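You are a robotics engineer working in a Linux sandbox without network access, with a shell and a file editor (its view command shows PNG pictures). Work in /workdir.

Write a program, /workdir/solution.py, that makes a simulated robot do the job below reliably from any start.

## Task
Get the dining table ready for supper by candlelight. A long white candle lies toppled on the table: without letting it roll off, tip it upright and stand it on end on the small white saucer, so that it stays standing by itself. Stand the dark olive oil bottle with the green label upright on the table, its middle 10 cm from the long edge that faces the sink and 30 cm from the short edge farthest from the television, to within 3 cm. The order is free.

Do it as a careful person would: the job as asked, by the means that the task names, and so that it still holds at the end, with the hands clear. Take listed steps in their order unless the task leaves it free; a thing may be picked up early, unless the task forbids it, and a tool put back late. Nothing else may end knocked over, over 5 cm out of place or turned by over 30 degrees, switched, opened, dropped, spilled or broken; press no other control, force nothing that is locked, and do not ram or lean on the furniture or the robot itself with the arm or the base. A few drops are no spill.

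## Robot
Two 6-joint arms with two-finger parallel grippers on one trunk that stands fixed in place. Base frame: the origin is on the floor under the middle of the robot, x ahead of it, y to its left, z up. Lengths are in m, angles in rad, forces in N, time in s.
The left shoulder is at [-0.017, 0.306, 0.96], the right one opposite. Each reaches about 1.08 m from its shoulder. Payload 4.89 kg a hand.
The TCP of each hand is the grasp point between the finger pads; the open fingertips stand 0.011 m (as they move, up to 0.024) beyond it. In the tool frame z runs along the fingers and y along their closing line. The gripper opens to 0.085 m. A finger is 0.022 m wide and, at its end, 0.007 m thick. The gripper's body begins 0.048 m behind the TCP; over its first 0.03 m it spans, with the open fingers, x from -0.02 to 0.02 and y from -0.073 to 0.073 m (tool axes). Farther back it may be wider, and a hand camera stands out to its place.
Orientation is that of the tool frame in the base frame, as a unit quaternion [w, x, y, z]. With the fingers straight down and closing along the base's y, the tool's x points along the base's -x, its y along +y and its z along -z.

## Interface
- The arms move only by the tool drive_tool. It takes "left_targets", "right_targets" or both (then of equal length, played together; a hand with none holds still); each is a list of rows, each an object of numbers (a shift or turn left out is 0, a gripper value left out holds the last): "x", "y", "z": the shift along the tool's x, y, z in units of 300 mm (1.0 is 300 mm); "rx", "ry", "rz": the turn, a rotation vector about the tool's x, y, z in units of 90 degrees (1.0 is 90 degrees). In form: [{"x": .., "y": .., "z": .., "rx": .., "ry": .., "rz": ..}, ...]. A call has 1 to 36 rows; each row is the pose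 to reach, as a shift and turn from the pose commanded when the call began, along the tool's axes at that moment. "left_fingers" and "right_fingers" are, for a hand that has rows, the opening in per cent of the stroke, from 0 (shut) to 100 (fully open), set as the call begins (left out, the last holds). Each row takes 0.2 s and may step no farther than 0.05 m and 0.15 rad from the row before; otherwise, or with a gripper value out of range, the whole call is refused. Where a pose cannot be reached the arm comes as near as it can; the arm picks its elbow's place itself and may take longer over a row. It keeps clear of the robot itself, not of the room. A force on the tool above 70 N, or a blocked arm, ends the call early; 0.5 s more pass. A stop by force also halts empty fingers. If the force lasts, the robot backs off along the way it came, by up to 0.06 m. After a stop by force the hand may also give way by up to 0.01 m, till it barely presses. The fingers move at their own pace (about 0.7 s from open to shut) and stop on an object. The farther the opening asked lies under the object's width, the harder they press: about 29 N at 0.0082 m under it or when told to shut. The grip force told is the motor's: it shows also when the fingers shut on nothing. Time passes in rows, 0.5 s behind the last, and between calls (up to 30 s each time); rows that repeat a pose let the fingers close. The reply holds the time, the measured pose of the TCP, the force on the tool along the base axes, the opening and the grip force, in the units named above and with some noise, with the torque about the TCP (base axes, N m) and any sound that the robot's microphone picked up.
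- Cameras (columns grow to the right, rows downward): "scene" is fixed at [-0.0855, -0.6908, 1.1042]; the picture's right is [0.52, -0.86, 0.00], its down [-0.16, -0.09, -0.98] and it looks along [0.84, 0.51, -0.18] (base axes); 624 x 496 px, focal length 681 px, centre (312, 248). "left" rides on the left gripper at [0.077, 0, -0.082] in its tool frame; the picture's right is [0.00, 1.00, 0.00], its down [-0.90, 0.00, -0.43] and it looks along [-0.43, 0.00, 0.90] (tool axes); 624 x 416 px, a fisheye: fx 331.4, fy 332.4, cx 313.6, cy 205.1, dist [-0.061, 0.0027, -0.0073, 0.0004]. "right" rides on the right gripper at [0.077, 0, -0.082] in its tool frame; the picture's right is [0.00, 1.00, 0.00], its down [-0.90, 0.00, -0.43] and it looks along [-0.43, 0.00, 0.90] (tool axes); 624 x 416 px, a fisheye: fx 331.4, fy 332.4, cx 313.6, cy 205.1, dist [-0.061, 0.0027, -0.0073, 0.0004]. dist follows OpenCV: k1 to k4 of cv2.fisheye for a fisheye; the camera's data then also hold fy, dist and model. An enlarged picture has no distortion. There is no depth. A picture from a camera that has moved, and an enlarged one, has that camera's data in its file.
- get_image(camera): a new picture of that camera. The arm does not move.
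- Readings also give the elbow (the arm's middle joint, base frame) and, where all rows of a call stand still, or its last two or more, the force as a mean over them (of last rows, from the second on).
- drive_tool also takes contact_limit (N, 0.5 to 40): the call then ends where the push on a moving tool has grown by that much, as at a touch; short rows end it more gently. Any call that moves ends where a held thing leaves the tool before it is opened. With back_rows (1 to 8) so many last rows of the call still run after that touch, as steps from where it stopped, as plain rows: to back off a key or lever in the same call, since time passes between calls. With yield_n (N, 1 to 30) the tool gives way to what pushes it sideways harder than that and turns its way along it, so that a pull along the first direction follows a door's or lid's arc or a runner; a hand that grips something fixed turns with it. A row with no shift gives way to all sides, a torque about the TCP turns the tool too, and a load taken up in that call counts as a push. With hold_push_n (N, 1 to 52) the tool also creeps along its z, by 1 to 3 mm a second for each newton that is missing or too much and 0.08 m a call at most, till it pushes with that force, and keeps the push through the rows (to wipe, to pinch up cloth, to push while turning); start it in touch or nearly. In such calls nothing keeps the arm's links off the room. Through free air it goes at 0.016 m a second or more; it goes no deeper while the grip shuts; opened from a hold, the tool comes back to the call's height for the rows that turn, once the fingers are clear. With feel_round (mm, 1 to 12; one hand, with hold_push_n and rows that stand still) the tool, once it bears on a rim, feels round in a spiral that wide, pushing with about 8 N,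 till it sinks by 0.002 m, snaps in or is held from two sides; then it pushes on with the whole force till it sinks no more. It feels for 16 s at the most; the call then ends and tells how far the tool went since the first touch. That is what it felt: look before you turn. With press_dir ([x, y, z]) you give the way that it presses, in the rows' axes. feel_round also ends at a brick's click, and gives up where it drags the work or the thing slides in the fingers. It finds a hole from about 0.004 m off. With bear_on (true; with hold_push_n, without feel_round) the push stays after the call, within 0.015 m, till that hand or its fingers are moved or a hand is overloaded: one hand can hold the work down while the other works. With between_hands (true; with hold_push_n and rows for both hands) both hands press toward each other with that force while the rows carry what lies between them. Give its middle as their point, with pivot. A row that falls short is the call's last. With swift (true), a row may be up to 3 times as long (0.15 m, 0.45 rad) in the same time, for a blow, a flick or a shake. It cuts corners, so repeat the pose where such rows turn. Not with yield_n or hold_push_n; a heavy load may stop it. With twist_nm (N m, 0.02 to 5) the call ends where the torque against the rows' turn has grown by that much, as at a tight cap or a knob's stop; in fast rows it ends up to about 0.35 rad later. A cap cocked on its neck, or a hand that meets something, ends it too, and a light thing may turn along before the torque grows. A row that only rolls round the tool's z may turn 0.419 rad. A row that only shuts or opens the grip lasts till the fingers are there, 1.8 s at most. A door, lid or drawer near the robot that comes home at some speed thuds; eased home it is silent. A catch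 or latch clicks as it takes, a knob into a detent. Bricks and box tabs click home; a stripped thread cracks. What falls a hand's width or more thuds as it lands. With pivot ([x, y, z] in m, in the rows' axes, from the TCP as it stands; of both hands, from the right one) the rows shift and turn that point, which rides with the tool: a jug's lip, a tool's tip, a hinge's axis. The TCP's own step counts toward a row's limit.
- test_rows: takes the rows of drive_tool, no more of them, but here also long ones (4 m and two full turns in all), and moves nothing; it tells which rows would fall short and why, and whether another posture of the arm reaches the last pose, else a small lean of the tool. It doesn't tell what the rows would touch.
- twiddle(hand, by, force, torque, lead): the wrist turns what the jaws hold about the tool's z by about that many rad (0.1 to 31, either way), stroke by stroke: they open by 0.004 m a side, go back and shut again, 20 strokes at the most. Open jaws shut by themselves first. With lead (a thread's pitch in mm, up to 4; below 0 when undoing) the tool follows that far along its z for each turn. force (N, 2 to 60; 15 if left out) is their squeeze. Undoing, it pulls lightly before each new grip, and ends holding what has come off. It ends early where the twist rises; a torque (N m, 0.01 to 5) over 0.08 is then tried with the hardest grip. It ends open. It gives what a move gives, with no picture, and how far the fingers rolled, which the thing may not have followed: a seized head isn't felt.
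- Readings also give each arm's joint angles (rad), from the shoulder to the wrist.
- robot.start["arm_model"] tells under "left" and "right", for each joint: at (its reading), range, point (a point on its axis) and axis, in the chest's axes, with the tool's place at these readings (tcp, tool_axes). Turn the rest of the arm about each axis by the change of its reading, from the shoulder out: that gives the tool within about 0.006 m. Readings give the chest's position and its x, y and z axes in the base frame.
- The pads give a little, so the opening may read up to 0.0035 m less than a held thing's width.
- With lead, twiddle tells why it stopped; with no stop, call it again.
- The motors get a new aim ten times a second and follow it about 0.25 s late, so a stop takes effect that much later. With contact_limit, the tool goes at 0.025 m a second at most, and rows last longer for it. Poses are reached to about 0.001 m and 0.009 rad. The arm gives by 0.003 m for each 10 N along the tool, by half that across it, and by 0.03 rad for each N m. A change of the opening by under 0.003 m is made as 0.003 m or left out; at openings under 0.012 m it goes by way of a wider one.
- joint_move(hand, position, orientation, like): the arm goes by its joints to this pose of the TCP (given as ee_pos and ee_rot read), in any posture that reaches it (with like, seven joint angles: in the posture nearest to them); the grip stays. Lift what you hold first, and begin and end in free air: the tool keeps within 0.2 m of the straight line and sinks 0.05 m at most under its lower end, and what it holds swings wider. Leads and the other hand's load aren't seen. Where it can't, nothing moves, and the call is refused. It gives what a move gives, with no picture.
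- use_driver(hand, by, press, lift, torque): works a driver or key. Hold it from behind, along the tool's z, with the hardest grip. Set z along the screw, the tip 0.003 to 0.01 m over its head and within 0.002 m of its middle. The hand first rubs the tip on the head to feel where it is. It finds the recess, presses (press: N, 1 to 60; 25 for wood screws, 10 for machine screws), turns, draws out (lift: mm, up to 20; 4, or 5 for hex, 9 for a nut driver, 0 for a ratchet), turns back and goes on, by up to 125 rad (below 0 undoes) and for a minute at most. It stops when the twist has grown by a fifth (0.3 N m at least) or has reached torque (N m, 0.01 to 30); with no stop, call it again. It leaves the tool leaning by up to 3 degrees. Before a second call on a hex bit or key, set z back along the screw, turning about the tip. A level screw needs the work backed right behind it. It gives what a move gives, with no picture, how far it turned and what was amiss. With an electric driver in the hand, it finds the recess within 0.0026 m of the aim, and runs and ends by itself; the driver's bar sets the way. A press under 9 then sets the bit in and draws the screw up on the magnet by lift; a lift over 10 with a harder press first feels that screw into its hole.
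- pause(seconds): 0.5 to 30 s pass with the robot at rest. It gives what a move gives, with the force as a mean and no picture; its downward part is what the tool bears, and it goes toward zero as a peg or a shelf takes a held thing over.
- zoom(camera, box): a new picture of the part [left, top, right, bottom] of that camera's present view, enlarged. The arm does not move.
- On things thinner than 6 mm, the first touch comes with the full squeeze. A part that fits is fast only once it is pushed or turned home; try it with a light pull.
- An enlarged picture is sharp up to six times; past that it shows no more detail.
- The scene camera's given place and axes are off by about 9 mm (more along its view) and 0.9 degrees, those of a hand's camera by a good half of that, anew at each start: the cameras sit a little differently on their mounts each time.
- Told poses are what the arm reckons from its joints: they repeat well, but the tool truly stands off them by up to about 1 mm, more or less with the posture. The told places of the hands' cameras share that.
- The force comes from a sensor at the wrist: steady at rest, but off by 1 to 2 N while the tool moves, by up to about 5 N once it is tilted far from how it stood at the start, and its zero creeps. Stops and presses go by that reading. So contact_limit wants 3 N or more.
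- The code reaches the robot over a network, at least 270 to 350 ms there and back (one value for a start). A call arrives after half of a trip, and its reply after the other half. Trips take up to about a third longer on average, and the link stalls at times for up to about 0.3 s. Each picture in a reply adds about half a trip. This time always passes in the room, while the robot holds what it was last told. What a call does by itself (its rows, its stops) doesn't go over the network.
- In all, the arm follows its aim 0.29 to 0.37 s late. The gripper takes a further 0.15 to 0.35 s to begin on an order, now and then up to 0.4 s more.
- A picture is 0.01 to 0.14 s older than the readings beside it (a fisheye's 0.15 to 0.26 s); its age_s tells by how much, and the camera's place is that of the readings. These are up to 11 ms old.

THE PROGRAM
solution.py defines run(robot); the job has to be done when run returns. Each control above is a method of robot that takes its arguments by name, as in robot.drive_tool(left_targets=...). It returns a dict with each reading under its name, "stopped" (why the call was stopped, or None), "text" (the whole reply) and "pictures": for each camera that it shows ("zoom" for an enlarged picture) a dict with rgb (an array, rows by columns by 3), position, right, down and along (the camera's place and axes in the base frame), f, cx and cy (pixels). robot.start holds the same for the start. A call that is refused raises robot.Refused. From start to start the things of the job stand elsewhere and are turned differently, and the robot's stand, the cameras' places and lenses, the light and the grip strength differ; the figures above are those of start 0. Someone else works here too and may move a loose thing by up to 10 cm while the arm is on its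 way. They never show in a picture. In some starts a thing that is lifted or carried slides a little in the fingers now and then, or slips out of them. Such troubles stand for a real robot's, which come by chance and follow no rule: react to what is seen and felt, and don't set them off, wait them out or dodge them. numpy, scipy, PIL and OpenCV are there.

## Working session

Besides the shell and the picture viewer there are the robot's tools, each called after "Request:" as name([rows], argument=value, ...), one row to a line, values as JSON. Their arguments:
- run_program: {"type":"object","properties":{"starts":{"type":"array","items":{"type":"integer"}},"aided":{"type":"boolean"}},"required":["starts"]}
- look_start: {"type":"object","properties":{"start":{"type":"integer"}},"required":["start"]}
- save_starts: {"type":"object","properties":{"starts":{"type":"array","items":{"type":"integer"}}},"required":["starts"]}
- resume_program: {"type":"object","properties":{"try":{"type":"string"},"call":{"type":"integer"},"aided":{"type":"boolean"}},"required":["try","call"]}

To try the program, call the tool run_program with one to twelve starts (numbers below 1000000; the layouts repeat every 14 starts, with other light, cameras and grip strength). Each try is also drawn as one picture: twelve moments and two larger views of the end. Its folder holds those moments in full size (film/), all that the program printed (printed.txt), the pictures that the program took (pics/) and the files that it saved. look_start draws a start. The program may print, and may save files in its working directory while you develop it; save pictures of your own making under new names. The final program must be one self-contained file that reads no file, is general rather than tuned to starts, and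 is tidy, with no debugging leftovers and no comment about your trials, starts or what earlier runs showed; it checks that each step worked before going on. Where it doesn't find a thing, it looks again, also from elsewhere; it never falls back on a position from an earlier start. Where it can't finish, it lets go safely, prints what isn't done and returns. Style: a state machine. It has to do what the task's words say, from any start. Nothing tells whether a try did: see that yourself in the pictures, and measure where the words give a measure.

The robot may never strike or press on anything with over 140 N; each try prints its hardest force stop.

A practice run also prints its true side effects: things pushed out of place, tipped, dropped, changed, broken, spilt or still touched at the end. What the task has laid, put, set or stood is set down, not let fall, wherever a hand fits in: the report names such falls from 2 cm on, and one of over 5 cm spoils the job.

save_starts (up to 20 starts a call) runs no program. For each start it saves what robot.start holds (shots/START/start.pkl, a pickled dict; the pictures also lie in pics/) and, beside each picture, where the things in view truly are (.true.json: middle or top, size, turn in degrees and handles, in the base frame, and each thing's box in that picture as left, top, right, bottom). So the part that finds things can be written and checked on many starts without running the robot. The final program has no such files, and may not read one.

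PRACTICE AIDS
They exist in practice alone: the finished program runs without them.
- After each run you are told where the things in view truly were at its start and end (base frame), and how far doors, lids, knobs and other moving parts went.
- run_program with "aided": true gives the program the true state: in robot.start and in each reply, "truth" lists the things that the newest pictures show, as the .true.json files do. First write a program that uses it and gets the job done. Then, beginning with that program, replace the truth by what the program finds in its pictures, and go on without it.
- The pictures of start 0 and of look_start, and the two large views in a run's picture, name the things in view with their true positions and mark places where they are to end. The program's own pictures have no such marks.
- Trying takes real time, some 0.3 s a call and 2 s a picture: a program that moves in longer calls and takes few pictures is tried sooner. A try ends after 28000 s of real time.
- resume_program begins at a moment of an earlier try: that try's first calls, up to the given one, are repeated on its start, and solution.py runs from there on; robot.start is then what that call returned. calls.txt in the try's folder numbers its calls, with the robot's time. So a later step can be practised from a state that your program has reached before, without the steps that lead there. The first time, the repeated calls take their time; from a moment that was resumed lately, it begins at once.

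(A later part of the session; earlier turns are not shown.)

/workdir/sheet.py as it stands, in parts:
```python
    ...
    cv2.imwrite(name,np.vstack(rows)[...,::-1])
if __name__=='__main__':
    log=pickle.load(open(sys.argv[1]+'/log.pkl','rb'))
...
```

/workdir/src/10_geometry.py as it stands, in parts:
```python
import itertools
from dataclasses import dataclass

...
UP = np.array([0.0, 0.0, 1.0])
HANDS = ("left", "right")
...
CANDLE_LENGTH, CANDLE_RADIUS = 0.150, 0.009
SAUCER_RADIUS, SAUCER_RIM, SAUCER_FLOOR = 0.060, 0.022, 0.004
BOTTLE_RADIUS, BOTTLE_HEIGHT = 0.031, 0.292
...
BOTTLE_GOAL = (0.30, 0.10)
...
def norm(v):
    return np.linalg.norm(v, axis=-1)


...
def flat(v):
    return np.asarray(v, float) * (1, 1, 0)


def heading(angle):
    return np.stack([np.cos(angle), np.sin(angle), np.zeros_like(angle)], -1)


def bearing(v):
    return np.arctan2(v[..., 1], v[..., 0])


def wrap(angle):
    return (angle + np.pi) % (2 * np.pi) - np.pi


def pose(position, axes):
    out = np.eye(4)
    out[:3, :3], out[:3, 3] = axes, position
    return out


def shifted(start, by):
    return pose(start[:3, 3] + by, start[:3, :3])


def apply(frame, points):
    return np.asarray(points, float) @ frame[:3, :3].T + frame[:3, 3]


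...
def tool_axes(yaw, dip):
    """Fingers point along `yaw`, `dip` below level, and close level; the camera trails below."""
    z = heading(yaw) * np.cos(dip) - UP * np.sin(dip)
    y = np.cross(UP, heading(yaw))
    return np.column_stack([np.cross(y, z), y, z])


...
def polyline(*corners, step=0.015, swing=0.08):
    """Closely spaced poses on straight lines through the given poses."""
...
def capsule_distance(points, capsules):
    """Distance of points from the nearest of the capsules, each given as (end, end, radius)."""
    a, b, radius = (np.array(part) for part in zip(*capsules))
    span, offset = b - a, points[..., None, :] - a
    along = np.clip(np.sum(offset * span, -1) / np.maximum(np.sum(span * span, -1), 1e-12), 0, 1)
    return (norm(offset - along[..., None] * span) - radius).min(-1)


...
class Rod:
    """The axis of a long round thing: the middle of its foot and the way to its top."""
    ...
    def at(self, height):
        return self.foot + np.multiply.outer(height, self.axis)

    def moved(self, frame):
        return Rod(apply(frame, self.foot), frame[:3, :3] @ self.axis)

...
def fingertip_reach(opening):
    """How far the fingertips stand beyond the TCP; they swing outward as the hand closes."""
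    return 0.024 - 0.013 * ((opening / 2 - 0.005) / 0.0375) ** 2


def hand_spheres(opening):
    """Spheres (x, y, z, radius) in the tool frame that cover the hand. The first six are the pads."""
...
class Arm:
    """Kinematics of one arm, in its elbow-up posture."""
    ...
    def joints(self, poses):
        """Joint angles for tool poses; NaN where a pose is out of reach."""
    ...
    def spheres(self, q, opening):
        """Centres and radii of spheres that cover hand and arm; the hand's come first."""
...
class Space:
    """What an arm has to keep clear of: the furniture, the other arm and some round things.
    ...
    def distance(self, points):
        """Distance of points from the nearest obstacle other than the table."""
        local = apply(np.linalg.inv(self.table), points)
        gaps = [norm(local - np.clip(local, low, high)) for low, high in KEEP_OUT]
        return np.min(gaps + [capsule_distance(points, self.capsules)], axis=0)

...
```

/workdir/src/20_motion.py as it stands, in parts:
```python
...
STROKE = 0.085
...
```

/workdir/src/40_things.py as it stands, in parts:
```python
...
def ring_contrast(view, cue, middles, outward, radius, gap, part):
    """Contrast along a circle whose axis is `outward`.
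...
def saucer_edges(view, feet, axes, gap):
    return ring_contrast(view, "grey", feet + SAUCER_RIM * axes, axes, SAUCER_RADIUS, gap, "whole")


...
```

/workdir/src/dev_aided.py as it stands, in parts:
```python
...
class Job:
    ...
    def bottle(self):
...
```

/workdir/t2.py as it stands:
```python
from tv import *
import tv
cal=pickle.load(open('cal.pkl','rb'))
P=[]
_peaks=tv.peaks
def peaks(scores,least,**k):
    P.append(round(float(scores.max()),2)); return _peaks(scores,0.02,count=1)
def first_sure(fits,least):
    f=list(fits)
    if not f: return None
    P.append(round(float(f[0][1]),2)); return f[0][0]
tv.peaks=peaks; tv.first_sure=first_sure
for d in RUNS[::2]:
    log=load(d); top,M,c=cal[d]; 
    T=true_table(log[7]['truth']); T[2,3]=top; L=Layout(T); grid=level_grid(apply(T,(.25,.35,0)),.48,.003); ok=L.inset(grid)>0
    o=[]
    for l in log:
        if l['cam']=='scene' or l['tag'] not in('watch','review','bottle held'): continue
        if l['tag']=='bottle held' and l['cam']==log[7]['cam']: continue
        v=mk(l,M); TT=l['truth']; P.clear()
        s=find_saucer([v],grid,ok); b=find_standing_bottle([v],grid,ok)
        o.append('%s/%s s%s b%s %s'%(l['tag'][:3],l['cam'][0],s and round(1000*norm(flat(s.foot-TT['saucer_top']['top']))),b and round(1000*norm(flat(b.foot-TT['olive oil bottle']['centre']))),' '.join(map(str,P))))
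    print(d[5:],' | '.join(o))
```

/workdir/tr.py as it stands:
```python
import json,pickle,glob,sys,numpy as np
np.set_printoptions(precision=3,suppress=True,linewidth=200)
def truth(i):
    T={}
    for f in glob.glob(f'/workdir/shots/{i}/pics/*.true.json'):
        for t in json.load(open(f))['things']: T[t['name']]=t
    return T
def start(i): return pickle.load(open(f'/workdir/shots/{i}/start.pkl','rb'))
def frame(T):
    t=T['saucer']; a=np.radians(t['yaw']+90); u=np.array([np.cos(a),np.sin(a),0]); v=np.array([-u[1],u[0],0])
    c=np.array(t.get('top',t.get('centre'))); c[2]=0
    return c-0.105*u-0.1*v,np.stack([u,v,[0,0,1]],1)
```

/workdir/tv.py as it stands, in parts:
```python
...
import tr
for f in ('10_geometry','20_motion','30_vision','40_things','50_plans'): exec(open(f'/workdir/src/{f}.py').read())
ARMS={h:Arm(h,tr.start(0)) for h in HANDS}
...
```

```bash
cd /workdir && python - <<'EOF'
s=open('src/40_things.py').read()
s=s.replace('return ring_contrast(view, "grey", feet + SAUCER_RIM','return ring_contrast(view, "plain", feet + SAUCER_RIM')
open('src/40_things.py','w').write(s)
EOF
python t2.py | cut -c1-330 | grep -E "start(0|6|20|12)"
cat > src/50_plans.py <<'EOF'


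# ------------------------------------------------------------------ planning the two moves

BOTTLE_GRIP, BOTTLE_LIFT, BOTTLE_STANDOFF, BOTTLE_RETREAT = 0.175, 0.018, 0.20, 0.10
CANDLE_GRIP, CANDLE_OPENING, CANDLE_STANDOFF, CANDLE_RETREAT = 0.095, 0.046, 0.11, 0.09
CANDLE_HOVER = SAUCER_RIM + 0.016    # height of the candle's foot on its way over the saucer
NO_PLAN = (-1.0, None)


@dataclass
class Layout:
    """Where the table (its frame) and the things of the job are."""
    table: np.ndarray = None
    bottle: Rod = None
    candle: Rod = None
    saucer: Rod = None

    @property
    def top(self):
        return self.table[2, 3]

    @property
    def goal(self):
        return apply(self.table, (*BOTTLE_GOAL, 0))

    def inset(self, points):
        """How far points lie inside the clear part of the table."""
        local = apply(np.linalg.inv(self.table), points)
        return np.minimum(np.minimum(local[..., 0], local[..., 1]), np.minimum(0.56 - local[..., 0], 0.9 - local[..., 1]))

    def things(self, *but):
        """The things as capsules (end, end, radius), without those named."""
        out = []
        if self.bottle is not None and "bottle" not in but:
            out.append((self.bottle.at(0.02), self.bottle.at(0.21), BOTTLE_RADIUS + 0.002))
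            out.append((self.bottle.at(0.21), self.bottle.at(BOTTLE_HEIGHT - 0.012), 0.025))
        if self.candle is not None and "candle" not in but:
            margin = 0.012 if self.candle.lean < 0.5 else 0.0
            out.append((self.candle.foot, self.candle.at(CANDLE_LENGTH), CANDLE_RADIUS + margin))
        if self.saucer is not None and "saucer" not in but:
            ring = self.saucer.at(0.012) + (SAUCER_RADIUS - 0.010) * heading(np.linspace(0, 2 * np.pi, 13))
            out += [(a, b, 0.012) for a, b in zip(ring, ring[1:])]
        return out


def best_option(options, check, limit):
    """Of options (merit so far, cost, plan), the one that is best once `check` has rated its plan: (merit, plan)."""
    best, worth = NO_PLAN, -np.inf
    for merit, cost, plan in sorted(options, key=lambda option: option[1] - option[0])[:limit]:
        if merit - cost > worth:
            merit = min(merit, check(**plan))
            if merit > 0 and merit - cost > worth:
                best, worth = (merit, plan), merit - cost
    return best


def bottle_pose(foot, yaw, dip, back=0.0):
    """The grip on the bottle's body; `back` draws the hand off and a little up."""
    axes = tool_axes(yaw, dip)
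    return pose(foot + UP * (BOTTLE_GRIP + 0.4 * back) - heading(yaw) * back - 0.003 * axes[:, 2], axes)


def bottle_goal(layout):
    """The bottle's place, or a spot just beside it if something is in the way."""
    space = Space(layout.table, None, layout.things("bottle"))
    spots = layout.goal + np.concatenate([np.zeros((1, 3)), 0.016 * heading(np.radians(np.arange(0, 360, 20)))])
    room = np.minimum(space.distance(spots + UP * 0.012) - BOTTLE_RADIUS, 0.03)
    return spots[np.argmax(room - 0.3 * norm(spots - layout.goal))]


def bottle_track(layout, space, start, goal):
    """Corners of a way for the bottle's foot that goes round the other things."""
    shares = np.linspace(0, 1, 12)[:, None]
    middle = (start + goal) / 2
    vias = [middle + (dx, dy, 0) for dx, dy in itertools.product(np.arange(-0.18, 0.19, 0.03), repeat=2)]

    def rate(via):
        points = np.concatenate([start + shares * (via - start), via + shares * (goal - via)])
        gaps = np.minimum(np.minimum(space.distance(points + UP * 0.015), layout.inset(points)) - BOTTLE_RADIUS, 0.045)
        return gaps.mean() + gaps.min() - 0.05 * (norm(via - start) + norm(goal - via))

    return [start, max(vias, key=rate), goal]


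def bottle_carry(track, yaws, dip):
    way = np.cumsum([0] + [norm(b - a) for a, b in zip(track, track[1:])])
    return polyline(*[bottle_pose(foot + UP * BOTTLE_LIFT, yaw, dip)
                      for foot, yaw in zip(track, np.interp(way, (0, max(way[-1], 1e-6)), yaws))])


def plan_bottle(arm, other_arm, layout, goal, held=None):
    """The best way to grip the standing bottle from the side and bring it to `goal`: (merit, plan).

    `held` is the yaw and dip of a hand that is already round the bottle.
    """
    space = Space(layout.table, other_arm, layout.things("bottle"))
    track = bottle_track(layout, space, layout.bottle.foot, goal)
    yaws = bearing(track[0] - arm.base) + np.radians(np.arange(-80, 81, 10))

    def merits(foot, back, dip):
        paths = (polyline(bottle_pose(foot, yaw, dip, back), bottle_pose(foot, yaw, dip), step=0.04) for yaw in yaws)
        return [(yaw, space.merit(arm, path, STROKE)) for yaw, path in zip(yaws, paths)]

    def check(track, yaws, dip):
        carry = bottle_carry(track, yaws, dip)
        body = carry[:, None, :3, 3] + UP * np.linspace(0.005 - BOTTLE_GRIP, 0.1, 6)[:, None]
        return min(space.merit(arm, carry[::2], 2 * BOTTLE_RADIUS), (space.distance(body).min() - BOTTLE_RADIUS) / 0.02)

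    options = []
    for preference, dip in enumerate(held[1:] if held else np.radians((28, 18, 38))):
        takes = [(held[0], 1.0)] if held else merits(track[0], BOTTLE_STANDOFF, dip)
        for (first, take), (last, leave) in itertools.product(takes, merits(goal, BOTTLE_RETREAT, dip)):
            if min(take, leave) > 0:
                cost = 0.10 * abs(last - first) + 0.05 * abs(first - yaws.mean()) + 0.08 * preference
                options.append((min(take, leave), cost, dict(track=track, yaws=(first, last), dip=dip)))
    return best_option(options, check, 100)


def candle_hold(dip, grip):
    """The candle in the tool frame when the fingertips, leaning by `dip`, just clear its far side."""
    axis = np.array([-np.cos(dip), 0, -np.sin(dip)])
    beyond = np.array([-np.sin(dip), 0, np.cos(dip)])
    lowest = fingertip_reach(2 * CANDLE_RADIUS) * np.cos(dip) + 0.011 * np.sin(dip)
    return Rod(beyond * (lowest + 0.001 - CANDLE_RADIUS) - axis * grip, axis)


def candle_pose(hold, foot, yaw, rise=np.pi / 2):
    """Tool pose that has the held candle's foot at `foot`, its top toward `yaw` and `rise` above level."""
    axes = tool_axes(yaw, np.arctan2(-hold.axis[2], -hold.axis[0]) + np.pi / 2 - rise)
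    return pose(foot - axes @ hold.foot, axes)


def candle_grasp(candle, hold, back=0.0):
    """The grip on a candle that lies; `back` draws the hand up."""
    return candle_pose(hold, candle.foot + UP * back, bearing(candle.axis), np.pi / 2 - candle.lean)


def candle_tipping(candle, hold, stage, yaw):
    """Lift the lying candle, and tip it upright while its foot goes low over the table to `stage`."""
    rise, start = np.pi / 2 - candle.lean, bearing(candle.axis)
    lifted = candle.foot + UP * 0.024
    out = []
    for share in np.linspace(0, 1, 16):
        foot = lifted + min(1.6 * share, 1) * (stage + UP * CANDLE_HOVER - lifted)
        tipped = np.clip(1.25 * share - 0.25, 0, 1)
        out.append(candle_pose(hold, foot, start + share * wrap(yaw - start), rise + tipped * (np.pi / 2 - rise)))
    return np.array(out)


def laden_merit(arm, space, hold, path):
    """Merit of a path for the hand with the candle in it."""
    body = np.array([hold.moved(frame).at(np.linspace(0, CANDLE_LENGTH, 7)) for frame in path])
    room = (space.distance(body).min() - CANDLE_RADIUS) / 0.03
    return min(room, space.merit(arm, path, 2 * CANDLE_RADIUS, pads_on_table=True))


def standing_yaws(arm, space, hold, saucer):
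    """Yaws from which the hand can stand the candle on the saucer and draw back: (yaw, merit, cost)."""
    for offset in np.radians(np.arange(-90, 91, 15)):
        yaw = bearing(saucer.foot - arm.base) + offset
        stand = candle_pose(hold, saucer.at(SAUCER_FLOOR), yaw)
        merit = space.merit(arm, polyline(stand, shifted(stand, -heading(yaw) * CANDLE_RETREAT), step=0.03), CANDLE_OPENING)
        if merit > 0:
            yield yaw, merit, 0.2 * abs(offset)


def plan_candle(arm, other_arm, layout):
    """The best way to pick up the lying candle, tip it and stand it on the saucer: (merit, plan)."""
    space = Space(layout.table, other_arm, layout.things("candle", "saucer"))
    dish = Space(layout.table, other_arm, layout.things("candle", "bottle"))
    candle, saucer = layout.candle, layout.saucer
    stages = sorted(saucer.foot + 0.14 * heading(np.radians(np.arange(0, 360, 20))),
                    key=lambda stage: -min(layout.inset(stage), 0.18, space.distance(stage + UP * 0.05)))[:5]

    def check(hold, opening, stage, yaw):
        tipping = candle_tipping(candle, hold, stage, yaw)
        over = polyline(tipping[-1], candle_pose(hold, saucer.at(CANDLE_HOVER), yaw), step=0.04)
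        return laden_merit(arm, space, hold, np.concatenate([tipping, over]))

    options = []
    for (lean, dip), (shift, grip) in itertools.product(enumerate(np.radians((25, 33, 15, 5))),
                                                        enumerate((CANDLE_GRIP, 0.115, 0.080, 0.135))):
        hold = candle_hold(dip, grip)
        descent = polyline(candle_grasp(candle, hold, CANDLE_STANDOFF), candle_grasp(candle, hold), step=0.03)
        takes = []
        for opening, margin in ((CANDLE_OPENING, 0.010), (0.030, 0.004)):
            hand = hand_spheres(opening)
            beside = (dish.distance(apply(descent[-1], hand[:, :3])) - hand[:, 3]).min()
            takes.append((min(space.merit(arm, descent, opening, pads_on_table=True), beside / margin, opening / CANDLE_OPENING), opening))
        take, opening = max(takes)
        for yaw, leave, cost in standing_yaws(arm, space, hold, saucer) if take > 0 else ():
            cost += 0.15 * lean + 0.2 * shift + 0.08 * abs(wrap(yaw - bearing(candle.axis)))
            options += [(min(take, leave), cost + 0.03 * rank, dict(hold=hold, opening=opening, stage=stage, yaw=yaw))
                        for rank, stage in enumerate(stages)]
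    return best_option(options, check, 200)


def plan_standing(arm, other_arm, layout, hold, start):
    """The best yaw to bring the upright candle from the pose `start` onto the saucer: (merit, plan)."""
    space = Space(layout.table, other_arm, layout.things("candle", "saucer"))

    def check(yaw):
        return laden_merit(arm, space, hold, polyline(start, candle_pose(hold, layout.saucer.at(CANDLE_HOVER), yaw), step=0.03))

    return best_option([(merit, cost + 0.3 * abs(wrap(yaw - bearing(start[:3, 2]))), dict(yaw=yaw))
                        for yaw, merit, cost in standing_yaws(arm, space, hold, layout.saucer)], check, 20)


def camera_pose(target, yaw, slant, height):
    """Tool pose whose camera, `height` above `target`, sees it `slant` off the vertical and clear of the fingers."""
    axes = tool_axes(yaw, np.pi / 2 - slant + np.radians(17))
    eye = target + UP * height - heading(yaw) * height * np.tan(slant)
    return pose(eye - axes @ (0.077, 0, -0.082), axes)
EOF
sed -i 's/^from dataclasses import dataclass/from dataclasses import dataclass, replace/' src/10_geometry.py
cat > t_plan.py <<'EOF'
from tr import *
import time
for f in ('10_geometry','20_motion','50_plans'): exec(open(f'src/{f}.py').read())
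def lay(i):
    T=truth(i);c,R=frame(T);c[2]=.76; sau=apply(pose(c,R),(.105,.1,0)); c=c+R@(.0035,-.0047,0)
    ax=-R[:,1]; b=np.array(T['olive oil bottle']['centre']);b[2]=.76
    return Layout(pose(c,R),Rod(b,UP),Rod(np.array(T['candle']['centre'])-ax*.075,ax),Rod(sau,UP))
def setup(i):
    s=start(i);L=lay(i); arms={h:Arm(h,s) for h in HANDS}; c=apply(L.table,(.2,.2,0))
    h=min(HANDS,key=lambda h:norm(flat(c-arms[h].base))); a=arms[h]; oa=arms[HANDS[h=='left']]
    p=camera_pose(apply(L.table,(.15,.18,0)),bearing(L.saucer.foot-a.base)+np.sign(a.base[1])*np.pi/2,np.radians(52),.45)
    return L,a,oa.spheres(oa.joints(p),.085)
fb=lambda p:p and (*np.degrees(p['yaws']).round().tolist(),round(np.degrees(p['dip'])))
fc=lambda p:p and (round(np.degrees(p['yaw'])),round(np.degrees(np.arcsin(-p['hold'].axis[2]))),round(-p['hold'].foot@p['hold'].axis,3).item(),p['opening'])
def orders(L,a,other):
    m,p=plan_bottle(a,other,L,bottle_goal(L)); m2,p2=plan_candle(a,other,replace(L,bottle=Rod(bottle_goal(L),UP)))
    m3,p3=plan_candle(a,other,L);L3=replace(L,candle=Rod(L.saucer.at(.004),UP));m4,p4=plan_bottle(a,other,L3,bottle_goal(L3))
    return (m,m2,m3,m4),'B %.2f %s C %.2f %s | C first %.2f %s B %.2f %s'%(m,fb(p),m2,fc(p2),m3,fc(p3),m4,fb(p4))
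if __name__=='__main__':
  for i in range(14):
    t=time.time();L,a,other=setup(i); print(i,a.hand,orders(L,a,other)[1],'%.1fs'%(time.time()-t))
EOF
python t_plan.py
```

```text
005_start0 wat/l s481 b4 0.23 0.67 0.75 1.0 | rev/r s1 b5 0.32 1.0 0.62 0.8 | rev/r s1 b6 0.31 1.0 0.58 0.86 | rev/l s484 b4 0.23 0.58 0.74 1.0 | bot/l s58 b106 0.26 0.5 0.73 0.85 | rev/r s1 b2 0.4 1.0 0.58 0.82 | rev/r s1 b51 0.31 1.0 0.36 0.27 | rev/l s96 b5 0.29 0.5 0.71 0.91
005_start12 wat/r s1 b5 0.31 1.0 0.61 0.82
005_start6 wat/l s3 b3 0.34 0.67 0.74 1.0 | rev/r s3 b1 0.35 1.0 0.65 0.77 | rev/r s2 b1 0.3 1.0 0.55 0.82 | rev/l s72 b4 0.32 0.67 0.74 1.0 | bot/l s4 b104 0.29 0.83 0.75 0.85 | rev/r s3 b1 0.35 1.0 0.58 0.91 | rev/r s2 b49 0.29 1.0 0.38 0.36 | rev/l s72 b4 0.31 0.67 0.7 1.0
007_start12 wat/r s2 b5 0.32 1.0 0.61 0.82 | bot/r s431 b67 0.35 0.12 0.59 0.56 | rev/l s3 b1 0.39 0.92 0.64 1.0 | rev/l s1 b1 0.37 1.0 0.54 0.86 | rev/r s2 b2 0.34 1.0 0.55 0.86 | rev/l s2 b1 0.38 0.83 0.66 1.0 | rev/l s1 b1 0.32 1.0 0.58 0.86 | rev/r s2 b2 0.32 1.0 0.57 0.86
007_start20 wat/l s3 b4 0.37 0.67 0.74 1.0 | rev/r s2 b6 0.38 1.0 0.66 0.95 | rev/r s1 b5 0.37 1.0 0.6 0.82 | rev/l s4 b4 0.34 0.58 0.75 1.0 | bot/l s4 b102 0.3 0.92 0.72 0.85 | rev/r s3 b1 0.38 1.0 0.62 0.91 | rev/r s1 b2 0.36 1.0 0.39 0.64 | rev/l s4 b5 0.33 0.58 0.71 1.0
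0 right B 1.00 (15.0, 15.0, 28) C -1.00 None | C first 1.00 (-25, 33, 0.095, 0.046) B 1.00 (35.0, 35.0, 38) 1.3s
1 left B 0.91 (29.0, 29.0, 28) C 0.01 (-36, 25, 0.135, 0.03) | C first 0.06 (-21, 25, 0.095, 0.046) B 0.72 (19.0, -31.0, 28) 2.2s
2 right B 1.00 (18.0, 18.0, 28) C -1.00 None | C first 1.00 (-18, 33, 0.095, 0.046) B 1.00 (48.0, 48.0, 38) 1.2s
3 left B 1.00 (24.0, 24.0, 28) C 0.01 (-62, 25, 0.135, 0.03) | C first 1.00 (-17, 25, 0.095, 0.046) B 1.00 (24.0, -36.0, 28) 0.9s
4 left B 0.69 (47.0, 27.0, 28) C 0.01 (-36, 25, 0.135, 0.03) | C first 0.77 (-6, 25, 0.095, 0.046) B 0.68 (47.0, -33.0, 28) 1.0s
5 left B 1.00 (3.0, 3.0, 28) C 0.01 (-42, 25, 0.135, 0.03) | C first 0.96 (-27, 25, 0.095, 0.046) B 1.00 (-7.0, -37.0, 28) 1.0s
6 right B 1.00 (16.0, 16.0, 28) C -1.00 None | C first 1.00 (0, 25, 0.095, 0.046) B 1.00 (46.0, 46.0, 38) 1.2s
7 right B 1.00 (14.0, 14.0, 28) C -1.00 None | C first 1.00 (-18, 33, 0.095, 0.046) B 1.00 (44.0, 44.0, 38) 1.2s
8 left B 1.00 (25.0, 25.0, 28) C 0.01 (-62, 25, 0.135, 0.03) | C first 1.00 (-17, 25, 0.095, 0.046) B 1.00 (25.0, -35.0, 28) 0.8s
9 right B 1.00 (10.0, 10.0, 28) C -1.00 None | C first 1.00 (-18, 33, 0.095, 0.046) B 0.93 (40.0, 30.0, 28) 1.2s
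10 left B 0.92 (27.0, 27.0, 28) C 0.01 (-36, 25, 0.135, 0.03) | C first 0.67 (-6, 25, 0.095, 0.046) B 0.67 (7.0, -33.0, 28) 1.2s
11 left B 1.00 (38.0, 28.0, 28) C 0.01 (-62, 25, 0.135, 0.03) | C first 0.92 (-17, 25, 0.095, 0.046) B 1.00 (38.0, -32.0, 28) 0.9s
12 left B 0.56 (46.0, 26.0, 28) C 0.01 (-36, 25, 0.135, 0.03) | C first 0.77 (-6, 25, 0.095, 0.046) B 0.67 (56.0, 46.0, 38) 1.0s
13 left B 1.00 (-1.0, -1.0, 28) C 0.01 (-60, 25, 0.135, 0.03) | C first 0.86 (-30, 25, 0.095, 0.046) B 1.00 (-21.0, -31.0, 28) 1.0s
```

```bash
cd /workdir && python - <<'EOF'
s=open('src/50_plans.py').read()
a=s.index("    stages = sorted(saucer.foot"); b=s.index("    def check(hold, opening")
s=s[:a]+'''    stages = saucer.foot + 0.14 * heading(np.radians(np.arange(0, 360, 20)))
    stages = [(stage, 2 * max(0.18 - layout.inset(stage), 0)) for stage in stages
              if layout.inset(stage) > 0.05 and space.distance(stage + UP * 0.05) > 0.06]

'''+s[b:]
s=s.replace('''            options += [(min(take, leave), cost + 0.03 * rank, dict(hold=hold, opening=opening, stage=stage, yaw=yaw))
                        for rank, stage in enumerate(stages)]
    return best_option(options, check, 200)''','''            options += [(min(take, leave), cost + exposed, dict(hold=hold, opening=opening, stage=stage, yaw=yaw))
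                        for stage, exposed in stages]
    return best_option(options, check, 400)''')
open('src/50_plans.py','w').write(s)
EOF
python t_plan.py | cut -d'|' -f2
cat > t_rand.py <<'EOF'
from t_plan import *
rng=np.random.default_rng(int(sys.argv[1]))
def seg(p,a,b): return capsule_distance(p,[(a,b,0)])
for n in range(int(sys.argv[2])):
    i=rng.integers(14); L,a,other=setup(i)
    while True:
        what=rng.choice(['bottle','candle','saucer']); d=heading(rng.uniform(0,7))*rng.uniform(.05,.1); r=getattr(L,what)
        K=replace(L,**{what:Rod(r.foot+d,r.axis)}); pts=flat(K.candle.at(np.linspace(0,.15,10)))
        if norm(pts-flat(K.saucer.foot)).min()>.075 and norm(pts-flat(K.bottle.foot)).min()>.045 and norm(K.bottle.foot-K.saucer.foot)>.1 and K.inset(pts).min()>.01 and K.inset(K.saucer.foot)>.05: break
    t=time.time(); m,txt=orders(K,a,other)
    print('OK ' if max(min(m[:2]),min(m[2:]))>.15 else 'BAD',i,what,(d@L.table[:3,:2]).round(3),txt,'%.1fs'%(time.time()-t),flush=True)
EOF
(python t_rand.py 0 45 > r0.txt &  python t_rand.py 1 45 > r1.txt; wait); cat r0.txt r1.txt | grep -c OK; cat r0.txt r1.txt | grep BAD
```

```text
 C first 1.00 (-25, 33, 0.095, 0.046) B 1.00 (35.0, 35.0, 38) 1.1s
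 C first 0.68 (-6, 25, 0.095, 0.046) B 0.72 (19.0, -31.0, 28) 1.5s
 C first 1.00 (-18, 33, 0.095, 0.046) B 1.00 (48.0, 48.0, 38) 1.1s
 C first 0.95 (-17, 25, 0.095, 0.046) B 1.00 (24.0, -36.0, 28) 0.9s
 C first 0.77 (-6, 25, 0.095, 0.046) B 0.68 (47.0, -33.0, 28) 1.0s
 C first 1.00 (-12, 25, 0.095, 0.046) B 1.00 (-7.0, -37.0, 28) 1.1s
 C first 1.00 (0, 25, 0.095, 0.046) B 1.00 (46.0, 46.0, 38) 1.2s
 C first 1.00 (-18, 33, 0.095, 0.046) B 1.00 (44.0, 44.0, 38) 1.1s
 C first 0.95 (-17, 25, 0.095, 0.046) B 1.00 (25.0, -35.0, 28) 0.9s
 C first 1.00 (-18, 33, 0.095, 0.046) B 0.93 (40.0, 30.0, 28) 1.0s
 C first 0.77 (-21, 25, 0.095, 0.046) B 0.67 (7.0, -33.0, 28) 1.2s
 C first 0.89 (-17, 25, 0.095, 0.046) B 1.00 (38.0, -32.0, 28) 1.0s
 C first 0.77 (-6, 25, 0.095, 0.046) B 0.67 (56.0, 46.0, 38) 1.0s
 C first 1.00 (-15, 25, 0.095, 0.046) B 1.00 (-21.0, -31.0, 28) 1.0s
89
BAD 1 bottle [ 0.011 -0.075] B 0.45 (-6.0, 4.0, 28) C 0.01 (-96, 25, 0.135, 0.03) | C first 0.04 (-21, 33, 0.095, 0.046) B 0.77 (4.0, -26.0, 28) 2.1s
```

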